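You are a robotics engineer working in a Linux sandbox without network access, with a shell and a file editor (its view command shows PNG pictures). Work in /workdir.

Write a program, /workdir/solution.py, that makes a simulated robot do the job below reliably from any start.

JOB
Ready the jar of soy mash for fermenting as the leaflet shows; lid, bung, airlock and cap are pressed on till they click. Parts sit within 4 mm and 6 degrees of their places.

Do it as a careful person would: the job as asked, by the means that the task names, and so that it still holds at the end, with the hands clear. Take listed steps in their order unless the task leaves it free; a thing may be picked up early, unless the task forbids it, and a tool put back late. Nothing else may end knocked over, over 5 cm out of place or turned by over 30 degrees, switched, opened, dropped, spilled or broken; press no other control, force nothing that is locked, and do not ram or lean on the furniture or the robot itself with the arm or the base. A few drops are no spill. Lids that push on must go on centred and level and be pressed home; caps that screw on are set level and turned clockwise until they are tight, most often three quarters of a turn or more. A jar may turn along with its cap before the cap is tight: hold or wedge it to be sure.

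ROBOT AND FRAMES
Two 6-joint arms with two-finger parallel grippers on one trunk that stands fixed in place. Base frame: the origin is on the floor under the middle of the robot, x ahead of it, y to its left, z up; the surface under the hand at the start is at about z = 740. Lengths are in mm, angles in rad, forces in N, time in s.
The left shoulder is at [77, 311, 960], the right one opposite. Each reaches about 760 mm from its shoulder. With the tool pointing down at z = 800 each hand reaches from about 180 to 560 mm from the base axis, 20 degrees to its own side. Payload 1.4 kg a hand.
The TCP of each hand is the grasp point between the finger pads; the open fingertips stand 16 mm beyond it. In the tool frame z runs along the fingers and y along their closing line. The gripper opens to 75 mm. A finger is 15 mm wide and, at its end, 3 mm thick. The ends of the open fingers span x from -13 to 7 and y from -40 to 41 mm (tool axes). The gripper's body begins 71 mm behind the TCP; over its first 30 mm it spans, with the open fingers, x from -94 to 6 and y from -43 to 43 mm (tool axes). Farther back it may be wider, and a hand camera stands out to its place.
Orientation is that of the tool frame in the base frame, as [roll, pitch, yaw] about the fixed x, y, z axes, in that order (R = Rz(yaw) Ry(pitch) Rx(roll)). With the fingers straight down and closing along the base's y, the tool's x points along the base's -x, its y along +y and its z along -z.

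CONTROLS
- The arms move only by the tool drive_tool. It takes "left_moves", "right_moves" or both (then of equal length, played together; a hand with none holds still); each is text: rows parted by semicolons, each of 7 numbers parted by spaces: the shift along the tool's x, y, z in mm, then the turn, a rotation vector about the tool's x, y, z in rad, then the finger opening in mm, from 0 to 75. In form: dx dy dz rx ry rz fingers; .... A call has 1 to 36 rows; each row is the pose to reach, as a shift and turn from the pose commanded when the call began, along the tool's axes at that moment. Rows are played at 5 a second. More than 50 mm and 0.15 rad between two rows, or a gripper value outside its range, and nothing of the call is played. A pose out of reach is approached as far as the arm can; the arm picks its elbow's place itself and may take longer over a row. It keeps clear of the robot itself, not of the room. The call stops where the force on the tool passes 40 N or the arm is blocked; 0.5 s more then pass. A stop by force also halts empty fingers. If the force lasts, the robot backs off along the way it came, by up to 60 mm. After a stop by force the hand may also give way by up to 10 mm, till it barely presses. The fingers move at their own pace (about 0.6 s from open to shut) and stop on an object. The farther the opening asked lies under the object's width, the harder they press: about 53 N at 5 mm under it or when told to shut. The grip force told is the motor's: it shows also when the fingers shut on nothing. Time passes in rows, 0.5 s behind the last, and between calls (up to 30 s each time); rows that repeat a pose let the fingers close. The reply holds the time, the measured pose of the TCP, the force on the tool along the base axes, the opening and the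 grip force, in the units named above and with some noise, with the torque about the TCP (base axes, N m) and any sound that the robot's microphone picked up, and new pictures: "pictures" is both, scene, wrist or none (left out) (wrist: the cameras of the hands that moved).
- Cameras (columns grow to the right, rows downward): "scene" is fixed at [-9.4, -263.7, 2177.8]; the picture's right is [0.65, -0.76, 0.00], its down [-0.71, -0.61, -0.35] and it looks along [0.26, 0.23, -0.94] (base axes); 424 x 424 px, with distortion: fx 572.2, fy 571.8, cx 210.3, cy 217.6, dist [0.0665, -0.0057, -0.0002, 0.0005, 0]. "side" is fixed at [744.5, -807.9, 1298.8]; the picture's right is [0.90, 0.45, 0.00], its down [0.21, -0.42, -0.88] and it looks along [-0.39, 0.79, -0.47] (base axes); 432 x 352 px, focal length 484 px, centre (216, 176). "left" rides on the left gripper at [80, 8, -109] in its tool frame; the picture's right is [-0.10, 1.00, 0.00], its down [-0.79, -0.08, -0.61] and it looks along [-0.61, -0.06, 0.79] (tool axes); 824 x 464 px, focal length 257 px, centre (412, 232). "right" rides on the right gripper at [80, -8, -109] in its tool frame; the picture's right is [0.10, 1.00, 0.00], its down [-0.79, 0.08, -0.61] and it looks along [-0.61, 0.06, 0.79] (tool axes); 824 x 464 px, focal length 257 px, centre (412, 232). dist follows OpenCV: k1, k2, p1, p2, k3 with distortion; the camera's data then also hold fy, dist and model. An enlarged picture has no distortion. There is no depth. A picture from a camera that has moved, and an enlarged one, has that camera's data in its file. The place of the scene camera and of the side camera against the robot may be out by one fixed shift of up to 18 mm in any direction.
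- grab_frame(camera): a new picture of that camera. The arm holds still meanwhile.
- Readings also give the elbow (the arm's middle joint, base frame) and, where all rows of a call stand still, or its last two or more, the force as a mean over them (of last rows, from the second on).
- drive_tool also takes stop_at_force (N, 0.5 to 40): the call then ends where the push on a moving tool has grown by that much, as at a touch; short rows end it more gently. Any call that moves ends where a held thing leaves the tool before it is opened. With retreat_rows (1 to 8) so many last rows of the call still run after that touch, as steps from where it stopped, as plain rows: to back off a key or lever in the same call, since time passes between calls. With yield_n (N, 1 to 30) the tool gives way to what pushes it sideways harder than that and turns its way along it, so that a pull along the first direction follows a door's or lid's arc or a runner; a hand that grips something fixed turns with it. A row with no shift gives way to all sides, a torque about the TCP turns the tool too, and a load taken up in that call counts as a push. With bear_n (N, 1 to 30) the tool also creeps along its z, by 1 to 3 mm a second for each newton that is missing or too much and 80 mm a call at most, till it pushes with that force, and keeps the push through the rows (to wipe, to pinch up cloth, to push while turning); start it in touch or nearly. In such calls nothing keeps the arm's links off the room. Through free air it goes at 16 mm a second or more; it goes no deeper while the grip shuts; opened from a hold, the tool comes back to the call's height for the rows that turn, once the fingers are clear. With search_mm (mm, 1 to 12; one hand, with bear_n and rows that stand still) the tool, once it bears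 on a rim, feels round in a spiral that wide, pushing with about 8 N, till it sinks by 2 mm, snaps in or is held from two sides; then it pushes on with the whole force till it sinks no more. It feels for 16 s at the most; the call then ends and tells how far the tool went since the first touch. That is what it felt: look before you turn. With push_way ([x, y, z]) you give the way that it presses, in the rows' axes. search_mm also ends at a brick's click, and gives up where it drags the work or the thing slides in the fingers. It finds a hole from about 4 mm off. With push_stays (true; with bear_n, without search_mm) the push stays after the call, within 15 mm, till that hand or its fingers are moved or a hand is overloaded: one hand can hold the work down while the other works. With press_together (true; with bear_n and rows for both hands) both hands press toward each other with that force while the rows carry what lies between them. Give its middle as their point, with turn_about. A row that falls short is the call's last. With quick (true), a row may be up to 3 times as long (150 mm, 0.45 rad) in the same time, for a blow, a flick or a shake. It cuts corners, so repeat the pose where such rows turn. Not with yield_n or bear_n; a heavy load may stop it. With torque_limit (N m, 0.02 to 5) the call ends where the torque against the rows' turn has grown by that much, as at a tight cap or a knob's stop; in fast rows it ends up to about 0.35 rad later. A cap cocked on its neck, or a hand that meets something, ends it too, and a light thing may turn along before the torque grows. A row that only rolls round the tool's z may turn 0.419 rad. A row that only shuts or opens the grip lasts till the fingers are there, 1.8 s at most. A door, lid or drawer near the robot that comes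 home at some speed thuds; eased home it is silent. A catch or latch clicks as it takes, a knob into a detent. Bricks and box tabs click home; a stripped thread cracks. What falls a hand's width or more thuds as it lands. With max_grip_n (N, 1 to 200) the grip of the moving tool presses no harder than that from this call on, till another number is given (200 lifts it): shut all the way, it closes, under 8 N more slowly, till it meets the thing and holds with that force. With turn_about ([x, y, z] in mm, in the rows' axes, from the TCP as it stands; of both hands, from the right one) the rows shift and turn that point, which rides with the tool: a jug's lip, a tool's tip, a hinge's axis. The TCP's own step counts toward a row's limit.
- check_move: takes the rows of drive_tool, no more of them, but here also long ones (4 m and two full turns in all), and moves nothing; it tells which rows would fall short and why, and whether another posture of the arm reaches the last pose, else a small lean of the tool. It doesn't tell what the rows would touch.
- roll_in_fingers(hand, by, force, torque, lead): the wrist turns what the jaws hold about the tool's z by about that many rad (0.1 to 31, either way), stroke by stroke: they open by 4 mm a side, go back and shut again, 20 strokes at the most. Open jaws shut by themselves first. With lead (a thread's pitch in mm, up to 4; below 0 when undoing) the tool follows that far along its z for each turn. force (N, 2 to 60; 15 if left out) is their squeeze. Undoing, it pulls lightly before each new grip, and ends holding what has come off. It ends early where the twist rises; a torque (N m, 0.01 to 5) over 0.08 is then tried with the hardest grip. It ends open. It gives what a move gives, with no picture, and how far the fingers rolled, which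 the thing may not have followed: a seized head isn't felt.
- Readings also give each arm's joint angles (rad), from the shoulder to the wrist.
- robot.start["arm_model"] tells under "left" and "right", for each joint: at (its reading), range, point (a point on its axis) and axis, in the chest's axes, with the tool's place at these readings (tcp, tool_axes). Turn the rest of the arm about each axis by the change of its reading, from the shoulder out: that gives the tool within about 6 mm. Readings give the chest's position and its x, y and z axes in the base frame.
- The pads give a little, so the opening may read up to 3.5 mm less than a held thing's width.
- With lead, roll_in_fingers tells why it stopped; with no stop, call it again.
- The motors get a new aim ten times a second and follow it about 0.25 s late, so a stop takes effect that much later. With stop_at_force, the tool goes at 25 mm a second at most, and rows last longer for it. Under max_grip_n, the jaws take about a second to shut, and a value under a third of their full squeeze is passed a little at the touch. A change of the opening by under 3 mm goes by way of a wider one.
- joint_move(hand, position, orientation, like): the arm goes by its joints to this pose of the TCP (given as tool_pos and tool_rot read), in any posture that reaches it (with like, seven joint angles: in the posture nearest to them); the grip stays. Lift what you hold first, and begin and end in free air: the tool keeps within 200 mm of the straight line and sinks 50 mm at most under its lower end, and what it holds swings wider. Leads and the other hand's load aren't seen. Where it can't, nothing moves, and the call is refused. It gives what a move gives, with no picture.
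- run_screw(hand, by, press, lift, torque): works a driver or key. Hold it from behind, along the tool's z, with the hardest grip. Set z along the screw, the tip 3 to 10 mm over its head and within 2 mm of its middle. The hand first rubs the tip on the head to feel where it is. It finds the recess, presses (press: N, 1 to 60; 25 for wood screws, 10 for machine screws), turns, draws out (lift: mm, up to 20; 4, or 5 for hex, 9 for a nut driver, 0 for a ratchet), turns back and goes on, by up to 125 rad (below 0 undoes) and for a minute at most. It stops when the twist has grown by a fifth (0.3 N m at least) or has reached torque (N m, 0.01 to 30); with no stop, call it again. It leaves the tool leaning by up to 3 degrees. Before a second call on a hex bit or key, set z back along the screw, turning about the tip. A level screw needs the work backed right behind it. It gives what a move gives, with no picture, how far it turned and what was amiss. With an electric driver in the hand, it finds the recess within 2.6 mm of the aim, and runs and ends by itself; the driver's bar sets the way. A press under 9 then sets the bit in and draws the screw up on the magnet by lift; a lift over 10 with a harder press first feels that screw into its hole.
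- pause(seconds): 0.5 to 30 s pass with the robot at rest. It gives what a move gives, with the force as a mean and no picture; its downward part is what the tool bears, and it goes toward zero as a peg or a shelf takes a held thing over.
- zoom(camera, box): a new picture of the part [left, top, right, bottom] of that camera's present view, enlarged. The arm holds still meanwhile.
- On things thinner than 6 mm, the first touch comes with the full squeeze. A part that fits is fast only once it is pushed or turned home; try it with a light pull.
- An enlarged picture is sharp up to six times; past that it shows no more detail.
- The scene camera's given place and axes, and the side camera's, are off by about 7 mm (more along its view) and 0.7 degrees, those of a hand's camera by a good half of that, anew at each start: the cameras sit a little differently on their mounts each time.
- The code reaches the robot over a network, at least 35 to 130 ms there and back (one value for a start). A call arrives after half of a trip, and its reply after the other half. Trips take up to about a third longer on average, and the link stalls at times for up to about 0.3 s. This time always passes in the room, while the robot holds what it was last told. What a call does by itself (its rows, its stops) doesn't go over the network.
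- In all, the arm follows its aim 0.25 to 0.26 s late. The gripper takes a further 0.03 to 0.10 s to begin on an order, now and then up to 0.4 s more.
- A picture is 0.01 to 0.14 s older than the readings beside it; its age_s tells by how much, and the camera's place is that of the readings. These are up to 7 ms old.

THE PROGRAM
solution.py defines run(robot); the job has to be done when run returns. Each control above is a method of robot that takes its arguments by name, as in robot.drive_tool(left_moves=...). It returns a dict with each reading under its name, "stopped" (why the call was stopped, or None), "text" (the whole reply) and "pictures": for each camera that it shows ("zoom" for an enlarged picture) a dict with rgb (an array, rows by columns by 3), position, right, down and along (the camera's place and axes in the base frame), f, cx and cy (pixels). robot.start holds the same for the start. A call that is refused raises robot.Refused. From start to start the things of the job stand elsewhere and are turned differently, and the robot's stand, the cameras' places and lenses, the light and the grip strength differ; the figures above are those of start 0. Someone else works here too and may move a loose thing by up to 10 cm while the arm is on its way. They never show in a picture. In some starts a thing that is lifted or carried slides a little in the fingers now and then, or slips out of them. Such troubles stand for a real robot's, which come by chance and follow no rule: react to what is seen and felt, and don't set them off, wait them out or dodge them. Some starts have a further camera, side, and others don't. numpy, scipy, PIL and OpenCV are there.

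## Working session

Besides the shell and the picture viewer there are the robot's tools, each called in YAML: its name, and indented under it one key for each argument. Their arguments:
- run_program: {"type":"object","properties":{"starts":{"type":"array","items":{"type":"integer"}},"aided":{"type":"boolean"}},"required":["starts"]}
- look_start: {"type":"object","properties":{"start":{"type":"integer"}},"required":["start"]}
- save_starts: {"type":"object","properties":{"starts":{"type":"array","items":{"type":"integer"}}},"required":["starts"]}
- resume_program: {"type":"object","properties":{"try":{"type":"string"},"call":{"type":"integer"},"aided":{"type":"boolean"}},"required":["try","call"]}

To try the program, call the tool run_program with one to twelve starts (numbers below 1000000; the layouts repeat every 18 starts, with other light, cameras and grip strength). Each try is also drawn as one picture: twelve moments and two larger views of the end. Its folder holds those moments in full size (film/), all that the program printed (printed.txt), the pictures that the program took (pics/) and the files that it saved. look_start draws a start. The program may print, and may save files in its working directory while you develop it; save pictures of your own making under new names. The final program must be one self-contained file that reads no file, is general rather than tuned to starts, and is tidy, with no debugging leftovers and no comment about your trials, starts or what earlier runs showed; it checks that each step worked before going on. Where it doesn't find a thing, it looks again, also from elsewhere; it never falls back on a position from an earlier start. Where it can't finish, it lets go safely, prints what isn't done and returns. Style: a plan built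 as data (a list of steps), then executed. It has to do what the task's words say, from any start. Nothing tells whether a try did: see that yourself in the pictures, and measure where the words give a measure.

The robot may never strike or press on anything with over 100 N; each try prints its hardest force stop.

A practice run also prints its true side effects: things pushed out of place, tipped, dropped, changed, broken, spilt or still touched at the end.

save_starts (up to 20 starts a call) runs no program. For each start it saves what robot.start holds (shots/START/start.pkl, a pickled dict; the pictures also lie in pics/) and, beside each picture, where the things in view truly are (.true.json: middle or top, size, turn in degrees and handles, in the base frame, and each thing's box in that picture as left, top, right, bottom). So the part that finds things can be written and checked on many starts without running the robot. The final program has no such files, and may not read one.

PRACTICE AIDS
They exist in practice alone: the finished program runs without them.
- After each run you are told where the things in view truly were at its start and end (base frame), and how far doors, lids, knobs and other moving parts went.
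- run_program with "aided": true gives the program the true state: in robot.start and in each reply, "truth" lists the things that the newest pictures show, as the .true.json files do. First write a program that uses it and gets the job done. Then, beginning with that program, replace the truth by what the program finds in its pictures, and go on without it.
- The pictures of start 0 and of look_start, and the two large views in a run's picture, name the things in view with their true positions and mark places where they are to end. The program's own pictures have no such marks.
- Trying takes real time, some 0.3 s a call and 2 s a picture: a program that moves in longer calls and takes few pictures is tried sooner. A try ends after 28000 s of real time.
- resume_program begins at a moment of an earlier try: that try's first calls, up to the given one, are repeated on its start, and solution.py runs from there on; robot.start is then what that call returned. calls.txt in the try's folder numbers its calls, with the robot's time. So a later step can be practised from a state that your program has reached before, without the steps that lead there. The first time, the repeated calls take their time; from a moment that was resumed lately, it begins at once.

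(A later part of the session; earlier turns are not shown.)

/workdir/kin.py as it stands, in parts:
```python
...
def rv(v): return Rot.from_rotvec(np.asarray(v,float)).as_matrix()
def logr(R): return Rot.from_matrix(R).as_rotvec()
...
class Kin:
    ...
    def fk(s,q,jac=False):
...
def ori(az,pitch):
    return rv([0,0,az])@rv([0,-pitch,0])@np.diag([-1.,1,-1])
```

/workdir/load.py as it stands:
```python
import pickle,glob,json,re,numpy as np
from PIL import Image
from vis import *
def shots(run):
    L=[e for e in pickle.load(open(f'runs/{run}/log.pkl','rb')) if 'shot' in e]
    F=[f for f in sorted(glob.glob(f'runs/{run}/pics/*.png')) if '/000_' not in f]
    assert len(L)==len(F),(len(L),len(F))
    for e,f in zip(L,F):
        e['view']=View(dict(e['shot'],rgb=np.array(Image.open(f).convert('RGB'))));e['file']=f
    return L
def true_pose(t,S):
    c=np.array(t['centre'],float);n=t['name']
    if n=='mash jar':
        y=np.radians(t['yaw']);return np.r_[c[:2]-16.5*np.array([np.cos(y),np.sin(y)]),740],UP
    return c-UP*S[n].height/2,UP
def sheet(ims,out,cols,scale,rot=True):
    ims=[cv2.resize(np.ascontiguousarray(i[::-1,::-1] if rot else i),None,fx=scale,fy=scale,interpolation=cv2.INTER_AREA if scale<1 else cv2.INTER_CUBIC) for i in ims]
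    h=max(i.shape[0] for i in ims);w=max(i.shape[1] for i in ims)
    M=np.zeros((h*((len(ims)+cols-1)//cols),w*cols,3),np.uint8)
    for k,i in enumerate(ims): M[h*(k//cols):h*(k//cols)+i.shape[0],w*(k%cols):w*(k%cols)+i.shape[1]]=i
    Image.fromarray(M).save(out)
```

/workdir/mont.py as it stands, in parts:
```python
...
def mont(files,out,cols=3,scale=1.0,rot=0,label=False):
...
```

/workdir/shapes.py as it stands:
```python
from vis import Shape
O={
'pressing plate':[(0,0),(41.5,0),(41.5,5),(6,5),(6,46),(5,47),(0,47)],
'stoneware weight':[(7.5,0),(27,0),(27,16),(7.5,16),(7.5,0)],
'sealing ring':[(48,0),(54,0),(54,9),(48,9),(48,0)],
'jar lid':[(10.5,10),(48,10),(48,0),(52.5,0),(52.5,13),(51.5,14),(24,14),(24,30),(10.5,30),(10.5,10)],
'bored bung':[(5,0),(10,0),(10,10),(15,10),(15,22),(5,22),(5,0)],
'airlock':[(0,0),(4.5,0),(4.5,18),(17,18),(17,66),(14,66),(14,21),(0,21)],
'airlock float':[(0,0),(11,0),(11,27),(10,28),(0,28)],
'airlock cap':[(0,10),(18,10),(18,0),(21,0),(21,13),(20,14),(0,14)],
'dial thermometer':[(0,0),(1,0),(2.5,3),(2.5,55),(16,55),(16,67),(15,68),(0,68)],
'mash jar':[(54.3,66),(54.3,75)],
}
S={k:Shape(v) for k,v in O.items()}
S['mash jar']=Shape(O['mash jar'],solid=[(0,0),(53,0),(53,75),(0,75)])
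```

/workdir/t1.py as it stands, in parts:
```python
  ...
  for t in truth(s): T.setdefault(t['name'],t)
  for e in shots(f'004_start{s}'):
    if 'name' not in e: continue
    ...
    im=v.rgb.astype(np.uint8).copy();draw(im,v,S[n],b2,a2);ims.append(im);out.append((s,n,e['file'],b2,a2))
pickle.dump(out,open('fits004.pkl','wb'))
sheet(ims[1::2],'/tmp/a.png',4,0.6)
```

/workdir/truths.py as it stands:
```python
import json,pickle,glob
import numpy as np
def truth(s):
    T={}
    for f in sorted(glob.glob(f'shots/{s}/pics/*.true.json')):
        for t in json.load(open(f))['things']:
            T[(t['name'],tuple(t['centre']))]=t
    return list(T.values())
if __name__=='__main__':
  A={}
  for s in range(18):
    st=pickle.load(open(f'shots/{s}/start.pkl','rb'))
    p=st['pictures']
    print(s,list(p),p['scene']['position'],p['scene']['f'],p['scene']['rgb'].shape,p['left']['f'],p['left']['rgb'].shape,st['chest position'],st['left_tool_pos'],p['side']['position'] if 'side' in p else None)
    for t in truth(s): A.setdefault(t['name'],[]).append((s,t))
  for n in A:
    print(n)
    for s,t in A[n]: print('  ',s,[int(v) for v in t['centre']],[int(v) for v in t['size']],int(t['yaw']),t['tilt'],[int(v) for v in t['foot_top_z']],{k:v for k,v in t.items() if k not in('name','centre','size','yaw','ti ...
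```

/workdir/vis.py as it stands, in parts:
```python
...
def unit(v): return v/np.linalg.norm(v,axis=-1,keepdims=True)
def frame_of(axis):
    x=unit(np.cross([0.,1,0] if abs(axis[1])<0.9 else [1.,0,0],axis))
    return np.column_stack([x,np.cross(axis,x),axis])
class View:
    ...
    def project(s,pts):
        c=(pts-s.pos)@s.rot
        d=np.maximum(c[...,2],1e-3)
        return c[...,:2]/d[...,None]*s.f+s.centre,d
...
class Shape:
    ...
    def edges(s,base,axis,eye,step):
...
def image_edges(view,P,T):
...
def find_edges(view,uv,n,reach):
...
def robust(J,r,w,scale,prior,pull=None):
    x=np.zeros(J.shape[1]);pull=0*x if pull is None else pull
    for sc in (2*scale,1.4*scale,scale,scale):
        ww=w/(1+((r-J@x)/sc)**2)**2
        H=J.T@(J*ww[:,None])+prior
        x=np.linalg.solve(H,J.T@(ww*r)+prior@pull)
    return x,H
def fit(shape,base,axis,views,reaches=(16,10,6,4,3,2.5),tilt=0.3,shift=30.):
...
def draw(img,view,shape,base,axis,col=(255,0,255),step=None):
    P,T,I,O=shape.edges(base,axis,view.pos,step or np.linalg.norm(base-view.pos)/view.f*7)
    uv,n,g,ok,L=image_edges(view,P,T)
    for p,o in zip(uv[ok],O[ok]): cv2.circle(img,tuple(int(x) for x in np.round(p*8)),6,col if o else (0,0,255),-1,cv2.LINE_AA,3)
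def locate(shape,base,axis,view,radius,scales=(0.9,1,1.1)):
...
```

View /tmp/a.png

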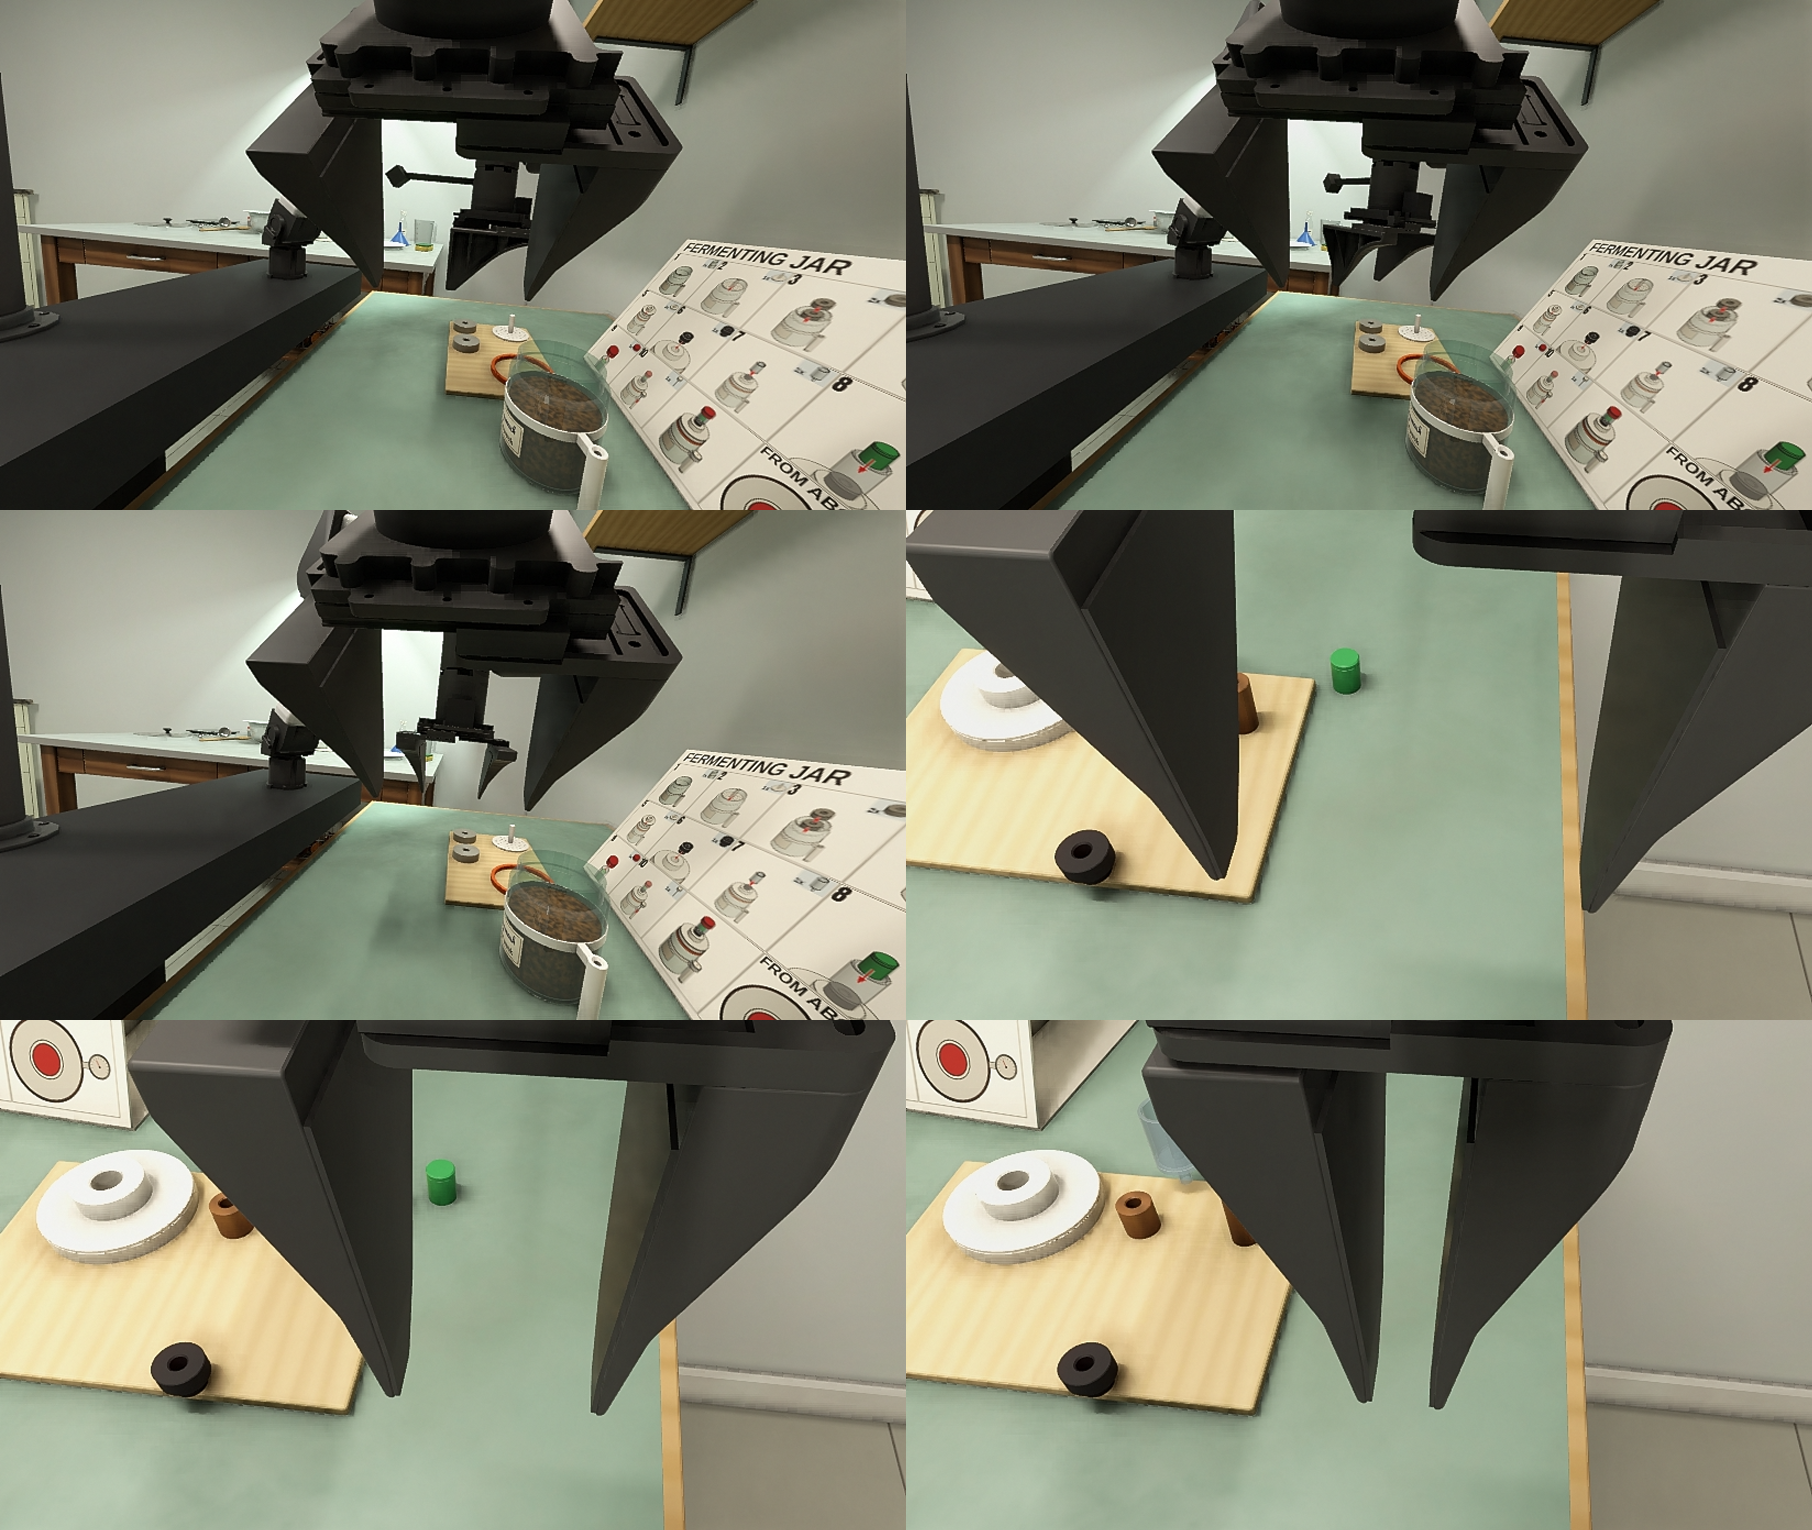

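```bash
cd /workdir
cat > ba.py <<'E'
from load import *
from kin import *
import sys,scipy.sparse as sp
from scipy.sparse.csgraph import connected_components
def tracks(L):
    sift=cv2.SIFT_create(1500,contrastThreshold=0.02);K=[];D=[]
    for e in L:
        v=e['view'];m=np.full((464,824),255,np.uint8)
        poly=np.array([(335,190),(360,330),(460,330),(465,195),(590,335),(540,464),(240,464),(180,345)])
        if e['h']=='left': poly=np.c_[824-poly[:,0],poly[:,1]]
        cv2.fillPoly(m,[poly],0);m=cv2.erode(m,np.ones((21,21),np.uint8))
        k,d=sift.detectAndCompute(cv2.cvtColor(v.rgb.astype(np.uint8),cv2.COLOR_RGB2GRAY),m)
        K.append(np.array([x.pt for x in k])-0.25);D.append(np.sqrt(d/d.sum(1,keepdims=True)))
    off=np.cumsum([0]+[len(k) for k in K]);E=[]
    for i in range(len(L)):
        for j in range(i):
            vi,vj=L[i]['view'],L[j]['view']
            if vi.rot[:,2]@vj.rot[:,2]<0.6: continue
            Sm=D[i]@D[j].T;a=Sm.argmax(1);r=np.arange(len(a));s1=Sm[r,a];back=Sm.argmax(0);Sm[r,a]=0;s2=Sm.max(1)
            ok=((1-s1)<0.6*(1-s2))&(back[a]==r)
            if ok.sum()<20: continue
            x=(K[i][ok]-vi.centre)/vi.f;y=(K[j][a[ok]]-vj.centre)/vj.f
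            _,inl=cv2.findEssentialMat(x,y,np.eye(3),cv2.RANSAC,0.999,0.8/257)
            if inl is None or inl.sum()<18: continue
            inl=inl[:,0]>0;E.append(np.c_[off[i]+r[ok][inl],off[j]+a[ok][inl]])
    E=np.vstack(E);n,lab=connected_components(sp.coo_matrix((np.ones(len(E)),E.T),(off[-1],)*2),directed=False)
    fr=np.repeat(np.arange(len(L)),np.diff(off));uv=np.vstack(K);cnt=np.bincount(lab)
    ok=cnt[lab]>=3
    return fr[ok],np.unique(lab[ok],return_inverse=True)[1],uv[ok]
def skew(v):
    Z=0*v[...,0];return np.stack([np.stack([Z,-v[...,2],v[...,1]],-1),np.stack([v[...,2],Z,-v[...,0]],-1),np.stack([-v[...,1],v[...,0],Z],-1)],-2)
def ba(L,fr,pt,uv):
    P0=np.array([e['view'].pos for e in L]);R0=np.array([e['view'].rot for e in L]);P,R=P0.copy(),R0.copy()
    f=L[0]['view'].f;xy=(uv-L[0]['view'].centre)/f;n=pt.max()+1;m=len(L)
    def tri(w):
        d=unit(np.einsum('nij,nj->ni',R[fr],np.c_[xy,np.ones(len(xy))]));M=(np.eye(3)-d[:,:,None]*d[:,None])*w[:,None,None]
        A=np.zeros((n,3,3));b=np.zeros((n,3));np.add.at(A,pt,M);np.add.at(b,pt,np.einsum('nij,nj->ni',M,P[fr]));g=np.zeros((n,3));g[pt]=P[fr]+400*d
        return np.linalg.solve(A+1e-3*np.eye(3),(b+1e-3*g)[...,None])[...,0]
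    X=tri(np.ones(len(fr)))
    for it,sc in enumerate([15,10,6,4,3,2,2,1.5,1,1,1,.7,.7,.7,.7,.7,.7]):
        if it in(3,6): X=tri(w+1e-4)
        c=np.einsum('nji,nj->ni',R[fr],X[pt]-P[fr]);z=np.maximum(c[:,2],30);r=(xy-c[:,:2]/z[:,None])*f
        w=(c[:,2]>60)/(1+(r**2).sum(1)/sc**2)**2
        Jc=np.zeros((len(fr),2,3));Jc[:,0,0]=Jc[:,1,1]=f/z;Jc[:,:,2]=-c[:,:2]*f/z[:,None]**2
        Jx=Jc@R[fr].transpose(0,2,1);Jp=np.concatenate([-Jx,Jx@skew(X[pt]-P[fr])],2)
        V=np.zeros((n,3,3));np.add.at(V,pt,w[:,None,None]*Jx.transpose(0,2,1)@Jx);V+=1e-4*np.eye(3);Vi=np.linalg.inv(V)
        gx=np.zeros((n,3));np.add.at(gx,pt,w[:,None]*np.einsum('nki,nk->ni',Jx,r))
        U=np.zeros((m,6,6));np.add.at(U,fr,w[:,None,None]*Jp.transpose(0,2,1)@Jp)
        gp=np.zeros((m,6));np.add.at(gp,fr,w[:,None]*np.einsum('nki,nk->ni',Jp,r))
        Wb=w[:,None,None]*Jp.transpose(0,2,1)@Jx
        ii=(fr[:,None,None]*6+np.arange(6)[:,None]+0*np.arange(3)).ravel();jj=(pt[:,None,None]*3+np.arange(3)+0*np.arange(6)[:,None]).ravel()
        W=sp.csr_matrix((Wb.ravel(),(ii,jj)),(6*m,3*n));WV=sp.csr_matrix(((Wb@Vi[pt]).ravel(),(ii,jj)),(6*m,3*n))
        H=sp.block_diag(U).toarray()-(WV@W.T).toarray();g=gp.ravel()-WV@gx.ravel()
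        pr=np.tile([10.**-2]*3+[0.05**-2]*3,m)*min(sc,3)**2*0.2;pull=np.c_[P0-P,logr(R0@R.transpose(0,2,1))].ravel()
        dx=np.linalg.solve(H+np.diag(pr),g+pr*pull)
        X+=np.einsum('nij,nj->ni',Vi,gx-(W.T@dx).reshape(-1,3));dx=dx.reshape(-1,6);P+=dx[:,:3];R=rv(dx[:,3:])@R
    print('median px',np.median(np.linalg.norm(r,axis=1)),'obs',len(r),'per frame',np.sort(np.bincount(fr,w>0.2,m)).astype(int)[:12])
    return P,R,X,H,np.bincount(fr,w>0.2,m)
if __name__=='__main__':
  for run in sys.argv[1:]:
    L=[e for e in shots(run) if e['name']=='cal']
    P,R,X,H,c=ba(L,*tracks(L))
    pickle.dump((P,R,X,H,c),open(f'runs/{run}/ba.pkl','wb'))
E
time python3 ba.py 006_start1 006_start2 006_start9 006_start17
```

```text
median px 0.37980398134648874 obs 15339 per frame [13 20 22 32 32 38 45 54 56 58 58 59]
median px 0.3151979336426512 obs 15927 per frame [26 28 31 36 43 44 51 53 55 55 56 56]
median px 0.4078994347188876 obs 18637 per frame [42 43 47 50 60 62 65 66 73 74 76 81]
median px 0.39388857186564075 obs 21668 per frame [36 43 45 52 55 56 59 62 66 67 68 70]
real	8m27.236s
user	13m49.137s
sys	0m6.345s
```

```bash
cd /workdir; cat > t2.py <<'E'
from load import *
from kin import *
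from ba import skew
np.set_printoptions(suppress=True,precision=2,linewidth=220)
for s in (1,2,9,17):
    run=f'006_start{s}';L=[e for e in shots(run) if e['name']=='cal'];P,R,X,H,c=pickle.load(open(f'runs/{run}/ba.pkl','rb'))
    st=pickle.load(open(f'shots/{s}/start.pkl','rb'));K={h:Kin(st,h) for h in('left','right')}
    P0=np.array([e['view'].pos for e in L]);R0=np.array([e['view'].rot for e in L])
    y=np.c_[P-P0,logr(R@R0.transpose(0,2,1))]
    m=len(L);A=np.zeros((m,6,7+24))
    for i,e in enumerate(L):
        p,RR,Jm=K[e['h']].fk(e['q'],True);o=7+12*(e['h']=='left')
        Jm[:3]+=np.cross(Jm[3:].T,P0[i]-p).T
        A[i,:3,:3]=np.eye(3);A[i,:3,3:6]=-skew(P0[i]-[450,0,750]);A[i,3:,3:6]=np.eye(3);A[i,:3,6]=P0[i]-[450,0,750]
        A[i,:,o:o+6]=Jm;A[i,:3,o+6:o+9]=RR;A[i,3:,o+9:o+12]=RR
    sig=np.r_[[30]*3,[.1]*3,.05,np.tile(np.r_[[.05]*6,[3]*3,[.006]*3],2)]
    good=c>60
    w=np.where(good[:,None],1/np.array([1,1,1,.004,.004,.004]),0)
    for it in range(5):
        Aw=(A*w[...,None]).reshape(-1,A.shape[2]);x=np.linalg.solve(Aw.T@Aw+np.diag(sig**-2.),Aw.T@(y*w).ravel())
        res=y-A@x
    print(s,'glob',x[:3],np.degrees(x[3:6]),x[6]*100)
    for o in (7,19): print('  dq',np.degrees(x[o:o+6]),'mount',x[o+6:o+9],np.degrees(x[o+9:o+12]))
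    print('  raw',y[good].std(0)*[1,1,1,57,57,57],'res',res[good].std(0)*[1,1,1,57,57,57])
    if s==17:
        for i,e in enumerate(L[:38]):
            p,RR,Jm=K[e['h']].fk(e['q'],True);Jm[:3]+=np.cross(Jm[3:].T,P0[i]-p).T
            print(int(c[i]),res[i]*[1,1,1,57,57,57],np.degrees(np.linalg.solve(Jm,res[i])),e['q'],np.sign(e['q']-L[i-1]['q']).astype(int))
E
python3 t2.py
```

```text
1 glob [21.27 -6.86 16.77] [-0.48 -3.34  0.25] -2.6508681858163605
  dq [-0.07  0.87 -0.12  3.68 -0.5  -0.66] mount [-0.53  4.89  0.83] [ 0.41  0.54 -0.15]
  dq [ 0.59  0.52  0.07  4.13  2.2  -3.46] mount [ 4.35  0.35 -0.8 ] [-0.13 -0.1   0.06]
  raw [3.4  5.75 3.96 3.53 0.74 1.65] res [0.67 0.7  0.59 0.13 0.14 0.16]
2 glob [-3.34  0.28  8.94] [ 0.15 -0.69 -0.2 ] -1.4131739663084775
  dq [ 0.05  0.4   0.45 -0.72  0.08 -1.57] mount [-2.34  0.14 -1.71] [-0.05  0.27 -0.03]
  dq [-0.34  0.49  0.38  0.27  0.06 -0.85] mount [-3.78 -0.58  3.82] [0.24 0.66 0.02]
  raw [1.35 3.52 1.54 0.8  0.79 0.97] res [0.48 0.56 0.5  0.11 0.13 0.14]
9 glob [ 7.65  5.42 12.17] [ 0.72 -1.44  1.03] -1.5277676917671974
  dq [-0.18  0.63  0.35  1.11  0.96  4.05] mount [ 0.18 -4.34 -2.47] [-0.08 -0.32  0.17]
  dq [-0.01  0.32  0.78 -0.65 -0.99  0.97] mount [2.85 3.38 1.28] [ 0.18 -0.1  -0.11]
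  raw [2.83 4.27 1.54 0.91 1.   2.32] res [0.78 0.83 0.75 0.11 0.14 0.15]
17 glob [12.21  0.44  9.63] [ 0.68 -2.02 -0.07] -1.589278705468049
  dq [0.67 0.53 0.09 2.01 1.63 0.18] mount [-2.56  2.48 -1.19] [ 0.23  0.08 -0.06]
  dq [-0.44  0.23  0.68  1.53 -1.06 -0.14] mount [ 0.31  0.04 -1.93] [0.14 0.16 0.  ]
  raw [1.63 4.86 2.43 1.23 0.67 0.27] res [0.47 0.63 0.59 0.11 0.13 0.15]
56 [ 0.39 -0.46 -0.7   0.16 -0.06 -0.18] [-0.12  0.16 -0.15 -0.04 -0.17  0.06] [-0.22  0.53  1.39  1.21  1.53 -0.58] [-1  1 -1  1  1 -1]
113 [-0.75  0.08  1.41  0.07 -0.08 -0.11] [ 0.06 -0.24 -0.14  0.34  0.02  0.18] [ 0.56 -0.13  2.04  1.03  1.94  0.72] [ 1 -1  1 -1  1  1]
123 [ 0.51  0.49  0.55  0.   -0.02  0.08] [ 0.13  0.09 -0.19  0.08  0.02  0.04] [ 0.17 -0.25  2.19  0.83  1.4  -0.34] [-1 -1  1 -1 -1 -1]
181 [ 0.75 -0.8  -0.65  0.02  0.06 -0.08] [-0.16  0.06  0.06 -0.08 -0.08 -0.05] [0.62 0.73 0.96 1.   1.59 0.09] [ 1  1 -1  1  1  1]
180 [ 0.87 -0.66 -0.05 -0.03  0.14 -0.04] [-0.14  0.23 -0.36  0.25 -0.1  -0.07] [0.63 0.76 0.91 1.04 1.61 0.1 ] [ 1  1 -1  1  1  1]
136 [ 0.91 -0.76 -1.42 -0.05  0.25 -0.1 ] [-0.18  0.27 -0.08  0.05 -0.13 -0.03] [0.63 0.75 0.97 1.01 1.62 0.1 ] [ 1 -1  1 -1  1  0]
70 [ 1.    0.25 -0.16  0.02  0.07  0.13] [ 0.08  0.25 -0.28  0.11 -0.03 -0.05] [-0.1   0.33  1.61  1.01  1.33 -0.43] [-1 -1  1  1 -1 -1]
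72 [-0.24 -0.88 -1.81  0.29 -0.17 -0.04] [-0.13 -0.27  0.6  -0.66 -0.13 -0.07] [ 0.67  0.2   1.81  0.95  1.7  -0.37] [ 1 -1  1 -1  1  1]
67 [-0.99  0.39  0.03 -0.1  -0.01  0.09] [ 0.21 -0.18  0.16  0.04  0.15  0.01] [ 0.3  -0.1   2.4   0.1   1.46 -0.04] [-1 -1  1 -1 -1  1]
190 [-0.34 -0.27  0.53  0.05  0.01 -0.09] [-0.03 -0.12 -0.    0.11  0.    0.08] [ 0.82 -0.01  1.94  0.65  1.71  0.17] [ 1  1 -1  1  1  1]
199 [-0.87 -0.41  0.66  0.03  0.01  0.01] [ 0.06 -0.22  0.07  0.14  0.    0.05] [0.82 0.03 1.89 0.68 1.72 0.18] [ 0  1 -1  1  1  1]
190 [-0.35 -0.2   0.53 -0.02  0.02 -0.11] [-0.   -0.07 -0.04  0.16  0.05  0.09] [0.85 0.03 1.89 0.69 1.72 0.2 ] [ 1  1 -1  1  1  1]
52 [-0.82  0.51 -2.37  0.2  -0.76  0.13] [ 0.2  -0.49  0.82 -1.12  0.1   0.07] [ 0.38  0.27  1.76  1.15  1.44 -0.33] [-1  1 -1  1 -1 -1]
55 [-0.25 -0.37 -1.67  0.34 -0.52 -0.11] [-0.06 -0.37  0.59 -0.85  0.02  0.05] [ 0.61  0.37  1.66  1.14  1.47 -0.17] [ 1  1 -1 -1  1  1]
36 [-1.04  0.86 -1.37  0.01 -0.45  0.14] [ 0.3  -0.33  0.64 -0.74  0.24  0.16] [ 0.55  0.26  1.68  1.15  1.35 -0.57] [-1 -1  1  1 -1 -1]
131 [0.53 0.46 0.09 0.11 0.21 0.32] [ 0.07  0.18 -0.25  0.28 -0.26 -0.14] [ 0.17  0.2   1.98  0.39  1.5  -0.36] [-1 -1  1 -1  1  1]
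114 [ 0.41 -0.69  0.4   0.16  0.29 -0.09] [-0.21  0.19 -0.36  0.42 -0.24  0.02] [ 0.18  0.2   2.01  0.33  1.52 -0.37] [ 1  0  1 -1  1 -1]
117 [ 0.34 -0.86  0.13  0.1   0.19 -0.03] [-0.2   0.12 -0.2   0.24 -0.21 -0.06] [ 0.2   0.2   2.03  0.29  1.54 -0.35] [ 1  0  1 -1  1  1]
68 [ 0.21 -0.42 -0.6   0.19 -0.07 -0.12] [-0.16 -0.05  0.14 -0.22 -0.16 -0.02] [0.33 0.18 1.7  1.12 1.59 0.01] [ 1 -1 -1  1  1  1]
72 [ 0.07 -0.21 -0.23 -0.14 -0.02 -0.11] [-0.01  0.04 -0.01  0.07  0.14  0.01] [0.99 0.08 2.13 0.16 1.75 0.38] [ 1 -1  1 -1  1  1]
80 [-0.78  0.78  0.22 -0.   -0.15  0.09] [ 0.22 -0.08  0.03 -0.05  0.13  0.1 ] [ 0.73  0.31  1.53  1.07  1.59 -0.02] [-1  1 -1  1 -1 -1]
107 [ 0.25  0.26  0.2  -0.   -0.06  0.16] [ 0.1  -0.03 -0.03  0.02 -0.01 -0.06] [-0.08  0.03  1.97  0.97  1.36 -0.6 ] [-1 -1  1 -1 -1 -1]
116 [ 0.3   0.29  0.22 -0.06 -0.05  0.2 ] [ 0.14 -0.03 -0.03  0.01  0.04 -0.07] [-0.09  0.01  2.    0.96  1.35 -0.59] [-1 -1  1 -1 -1  1]
104 [ 0.53  0.45  0.1  -0.01 -0.14  0.17] [ 0.15 -0.04 -0.03 -0.07 -0.01 -0.02] [-0.12  0.04  1.95  1.01  1.33 -0.62] [-1  1 -1  1 -1 -1]
59 [-0.29 -0.33 -0.66  0.29 -0.19 -0.11] [-0.09 -0.25  0.29 -0.36 -0.14  0.04] [ 0.56  0.16  1.75  1.1   1.61 -0.14] [ 1  1 -1  1  1  1]
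62 [0.68 0.79 1.15 0.01 0.26 0.14] [ 0.16  0.21 -0.51  0.55  0.02  0.01] [-0.11  0.17  1.85  0.52  1.4  -0.52] [-1  1  1 -1 -1 -1]
43 [-1.11 -1.14 -1.61  0.25 -0.23 -0.16] [-0.23 -0.39  0.77 -0.63 -0.22 -0.05] [ 0.15  0.39  1.46  1.22  1.41 -0.67] [ 1  1 -1  1  1 -1]
198 [ 0.36  0.06  0.46 -0.07  0.03 -0.18] [-0.05  0.1  -0.22  0.18  0.09  0.11] [0.47 0.22 1.46 1.06 1.54 0.37] [ 1 -1  1 -1  1  1]
209 [ 0.09  0.7   0.43 -0.14 -0.    0.07] [ 0.15  0.16 -0.3   0.2   0.15  0.03] [0.46 0.21 1.45 1.1  1.53 0.4 ] [-1 -1 -1  1 -1  1]
216 [-0.69  1.21  0.38 -0.2  -0.09  0.06] [ 0.3   0.01 -0.14  0.13  0.29  0.14] [0.45 0.19 1.46 1.08 1.53 0.4 ] [-1 -1  1 -1 -1 -1]
76 [-0.59 -0.56 -1.63  0.01 -0.31 -0.25] [-0.08 -0.26  0.58 -0.62  0.19  0.13] [ 0.52  0.04  2.04  0.77  1.38 -0.15] [ 1 -1  1 -1 -1 -1]
66 [ 0.62  0.42  0.38 -0.07  0.16  0.13] [ 0.09  0.24 -0.4   0.36  0.03 -0.07] [ 0.09  0.34  1.6   0.76  1.09 -0.63] [-1  1 -1 -1 -1 -1]
45 [ 0.9  -0.16 -0.92  0.21 -0.28  0.25] [ 0.05  0.06 -0.01 -0.25 -0.29 -0.2 ] [-0.27  0.2   1.85  1.07  1.5  -0.36] [-1 -1  1  1  1  1]
211 [-0.6  -0.44 -0.37 -0.14 -0.08 -0.26] [-0.06 -0.17  0.26 -0.24  0.21  0.16] [ 0.09 -0.15  1.96  0.96  1.01 -0.75] [ 1 -1  1 -1 -1 -1]
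198 [-1.24 -0.95 -0.31 -0.05 -0.18 -0.21] [-0.17 -0.38  0.4  -0.19  0.08  0.  ] [ 0.12 -0.15  1.96  0.94  1.02 -0.76] [ 1  0  0 -1  1 -1]
174 [ 0.04  0.43  0.87 -0.09  0.06  0.12] [ 0.16  0.04 -0.21  0.24  0.09 -0.  ] [ 0.11 -0.18  2.02  0.91  1.02 -0.75] [-1 -1  1 -1  0  1]
147 [-0.01 -0.07  0.15  0.09 -0.02 -0.11] [-0.06 -0.06  0.02 -0.03 -0.04  0.08] [0.59 0.16 1.64 0.89 1.7  0.25] [ 1  1 -1 -1  1  1]
93 [-1.05  0.35 -1.29  0.08 -0.31  0.12] [ 0.24 -0.34  0.53 -0.5   0.13  0.08] [ 0.55 -0.04  1.92  0.9   1.61  0.1 ] [-1 -1  1  1 -1 -1]
```

```bash
cd /workdir
cat > dims.py <<'E'
from load import *
from kin import *
from ba import skew
from truths import truth
np.set_printoptions(suppress=True,precision=2,linewidth=220)
def true_views(s):
    run=f'006_start{s}';L=[e for e in shots(run) if e['name']=='cal'];P,R,X,H,c=pickle.load(open(f'runs/{run}/ba.pkl','rb'))
    st=pickle.load(open(f'shots/{s}/start.pkl','rb'));K={h:Kin(st,h) for h in('left','right')}
    P0=np.array([e['view'].pos for e in L]);R0=np.array([e['view'].rot for e in L])
    for it in range(3):
        y=np.c_[P-P0,logr(R@R0.transpose(0,2,1))];m=len(L);A=np.zeros((m,6,31))
        for i,e in enumerate(L):
            p,RR,Jm=K[e['h']].fk(e['q'],True);o=7+12*(e['h']=='left');Jm[:3]+=np.cross(Jm[3:].T,P0[i]-p).T
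            A[i,:3,:3]=np.eye(3);A[i,:3,3:6]=-skew(P0[i]-[450,0,750]);A[i,3:,3:6]=np.eye(3);A[i,:3,6]=P0[i]-[450,0,750]
            A[i,:,o:o+6]=Jm;A[i,:3,o+6:o+9]=RR;A[i,3:,o+9:o+12]=RR
        sig=np.r_[[30]*3,[.1]*3,.05,np.tile(np.r_[[.01]*3,[.05]*3,[3]*3,[.006]*3],2)]
        w=np.where((c>60)[:,None],1/np.array([1,1,1,.004,.004,.004]),0)
        Aw=(A*w[...,None]).reshape(-1,31);x=np.linalg.solve(Aw.T@Aw+np.diag(sig**-2.),Aw.T@(y*w).ravel())
        G=rv(-x[3:6]);P=(P-[450,0,750]-x[:3])@G.T/(1+x[6])+[450,0,750];R=G@R
    for e,p,r in zip(L,P,R): e['view'].pos,e['view'].rot=p,r
    return [e for e,k in zip(L,c) if k>80]
def shapefit(make,p0,sig,groups,solid=None,reaches=(5,4,3,3,2.5,2.5,2,2,2,2),skip=()):
    p=np.array(p0,float);poses=[[g[0].copy(),g[1].copy()] for g in groups];n=len(p)
    for reach in reaches:
        sh=Shape(make(*p),solid(*p) if solid else None,skip);D=np.array([np.array(make(*(p+np.eye(n)[i])),float)-sh.outline for i in range(n)])
        D=np.concatenate([D,D[:,-1:]],1)
        Js,rs,ws=[],[],[]
        for gi,(g,(b,a)) in enumerate(zip(groups,poses)):
            F=frame_of(a)
            for v in g[2]:
                P,T,I,O=sh.edges(b,a,v.pos,np.linalg.norm(b-v.pos)/v.f*3);uv,nn,gr,ok,L=image_edges(v,P,T)
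                if ok.sum()<8: continue
                off,w=find_edges(v,uv[ok],nn[ok],reach);P,gr,I=P[ok],gr[ok],I[ok]
                rad=unit((P-b)-np.outer((P-b)@a,a));k=I[:,0].astype(int);t=I[:,1,None]
                d=D[:,k]*(1-t)+D[:,k+1]*t
                Jm=np.zeros((len(P),n+5*len(groups)));Jm[:,:n]=(d[...,0]*(rad*gr).sum(1)+d[...,1]*(gr@a)).T
                Jm[:,n+5*gi:n+5*gi+5]=np.c_[gr,np.cross(P-b,gr)@F[:,:2]]
                Js.append(Jm);rs.append(off);ws.append(w*L[ok].clip(0,1))
        pr=np.diag(np.r_[np.array(sig,float)**-2,np.tile([.001]*3+[10]*2,len(groups))])
        x,H=robust(np.vstack(Js),np.concatenate(rs),np.concatenate(ws),reach/3,pr,np.r_[p0-p,np.zeros(5*len(groups))])
        p=p+x[:n]
        for gi,ps in enumerate(poses):
            d=x[n+5*gi:n+5*gi+5];ps[0]=ps[0]+d[:3];ps[1]=rv(frame_of(ps[1])[:,:2]@d[3:])@ps[1]
    return p,poses,sh
M={
'pressing plate':(lambda R,H,t,r,c:[(0,0),(R,0),(R,t-c),(R-c,t),(r,t),(r,H-1),(r-1,H),(0,H)],[41.5,47,5,6,.3],[.001,1,1,1,.001]),
'stoneware weight':(lambda R,H,r,c,c2:[(r,0),(R-c,0),(R,c),(R,H-c),(R-c,H),(r+c2,H),(r,H-c2),(r,0)],[27,16,7,.6,1],[.001,1,1,.3,.3]),
'sealing ring':(lambda R,H,r:[(r,0),(R,0),(R,H),(r,H),(r,0)],[54,9,47.5],[.001,1,1]),
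'jar lid':(lambda R,H,t,k,r,c,c2:[(r,10),(48,10),(48,0),(R,0),(R,t-c),(R-c,t),(k,t),(k,H),(r+c2,H),(r,H-c2),(r,10)],[52.5,30,14.5,23,9.5,1,1],[.001,1,1,1,1,.3,.3]),
'bored bung':(lambda R,H,t,k,r,c:[(r,0),(k,0),(k,t),(R,t),(R,H),(r+c,H),(r,H-c),(r,0)],[15,22,10,9.7,4.7,1],[.001,1,1,1,1,.3]),
'airlock':(lambda R,H,t,k,r:[(0,0),(k,0),(k,t),(R,t),(R,H),(r,H),(r,t+3),(0,t+3)],[17,66,20,4.5,14],[.001,1,1,1,1]),
'airlock float':(lambda R,H,c:[(0,0),(R,0),(R,H-c),(R-c,H),(0,H)],[11,28,1],[.001,1,.3]),
'airlock cap':(lambda R,H,c:[(0,10),(18,10),(18,0),(R,0),(R,H-c),(R-c,H),(0,H)],[21,14,1],[.001,1,.3]),
'dial thermometer':(lambda R,H,t,r,c,tp:[(0,0),(1,0),(r,tp),(r,t),(R-c,t),(R,t+c),(R,H-c),(R-c,H),(0,H)],[16,68,55,2.5,1,3],[.001,1,1,1,.3,1]),
}
if __name__=='__main__':
  F=pickle.load(open('fits004.pkl','rb'));V={e['file']:e['view'] for s in(0,6) for e in shots(f'004_start{s}')};ims=[]
  for n,(mk,p0,sg) in M.items():
    G=[]
    for s,nn,f,b,a in F:
        if nn!=n or (n,s)==('stoneware weight',6): continue
        sh=Shape(mk(*p0));v=V[f];mid=b+a*sh.height/2;c=[]
        for k in range(9):
            a1=rv(frame_of(a)[:,:2]@[np.cos(k*.785),np.sin(k*.785)]*0.13*(k>0))@a
            sc,b1=locate(sh,mid-a1*sh.height/2,a1,v,10,(.95,1,1.05));c.append(fit(sh,b1,a1,[v]))
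        b,a,q=max(c,key=lambda x:x[2]);G.append((b,a,[v]))
    p,poses,sh=shapefit(mk,p0,sg,G,reaches=(8,6,5,4,3,3,2.5,2.5,2,2));print(n,p,[np.degrees(a[:2]) for b,a in poses])
    for s in(0,1):
      if G[2*s:]: print('    ',shapefit(mk,p,sg,[(b,a,g[2]) for (b,a),g in zip(poses,G)][2*s:2*s+2])[0])
    v=G[1][2][0];b,a=poses[1];im=v.rgb.astype(np.uint8).copy();draw(im,v,sh,b,a);u=v.project(b+a*sh.height/2)[0].astype(int)
    x=np.clip(u[0]-200,0,424);y=np.clip(u[1]-150,0,164);ims.append(im[y:y+300,x:x+400])
  sheet(ims,'/tmp/a.png',3,1.5)
E
export OMP_NUM_THREADS=1; time python3 dims.py
```

```text
pressing plate [41.5  45.12  3.08  5.97  0.3 ] [array([-1.06, -2.54]), array([-1.18, -2.47]), array([5.59, 0.61]), array([7.05, 0.48])]
     [41.5  44.96  2.96  5.98  0.3 ]
     [41.5  45.26  3.22  5.97  0.3 ]
stoneware weight [27.   16.08  6.89  0.01  1.01] [array([-0.6 , -2.54]), array([-0.81, -2.49])]
     [27.   16.08  6.89  0.    1.  ]
sealing ring [54.    8.   48.28] [array([ -1.84, -10.43]), array([ -1.82, -10.22]), array([-3.03,  1.54]), array([-3.13,  1.57])]
     [54.    7.99 48.36]
     [54.    8.01 48.2 ]
jar lid [52.5  28.99 12.91 25.08 10.29  0.    0.59] [array([-2.68, -0.62]), array([-2.92, -0.18]), array([4.54, 0.51]), array([4.47, 0.54])]
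     [52.5  29.   12.92 25.08 10.34 -0.    0.57]
     [52.5  28.97 12.91 25.08 10.24 -0.    0.57]
bored bung [15.   21.25 10.14  9.98  4.9   0.51] [array([-2.59, -0.83]), array([-2.94, -0.45]), array([-56.98,  -2.51]), array([-57.01,  -2.42])]
     [15.   21.25 10.14  9.98  4.89  0.51]
     [15.   21.01 10.04 10.03  4.95  0.33]
airlock [17.   64.68 19.39  4.6  13.94] [array([-2.82,  0.68]), array([-2.91,  1.21]), array([ 5.07, -0.17]), array([ 5.12, -0.2 ])]
     [17.   64.74 19.46  4.58 13.43]
     [17.   64.46 19.21  4.64 13.97]
airlock float [11.   28.37  1.03] [array([-2.57,  1.13]), array([-2.6 ,  1.73]), array([4.57, 1.35]), array([4.38, 1.29])]
     [11.   28.29  1.03]
     [11.   28.58  1.04]
airlock cap [21.   13.78  1.03] [array([-2.42,  0.38]), array([-2.54,  0.83]), array([  0.64, -22.72]), array([  0.69, -22.77])]
     [21.   13.77  1.01]
     [21.   13.79  1.05]
dial thermometer [16.   67.14 54.12  2.53  1.04  3.47] [array([-47.3 ,  32.22]), array([-47.11,  32.46]), array([54.96, 15.69]), array([54.82, 16.33])]
     [16.   67.09 54.12  2.5   1.02  3.6 ]
     [16.   66.79 53.65  2.54  1.08  3.38]
real	0m50.624s
user	0m49.152s
sys	0m1.648s
```

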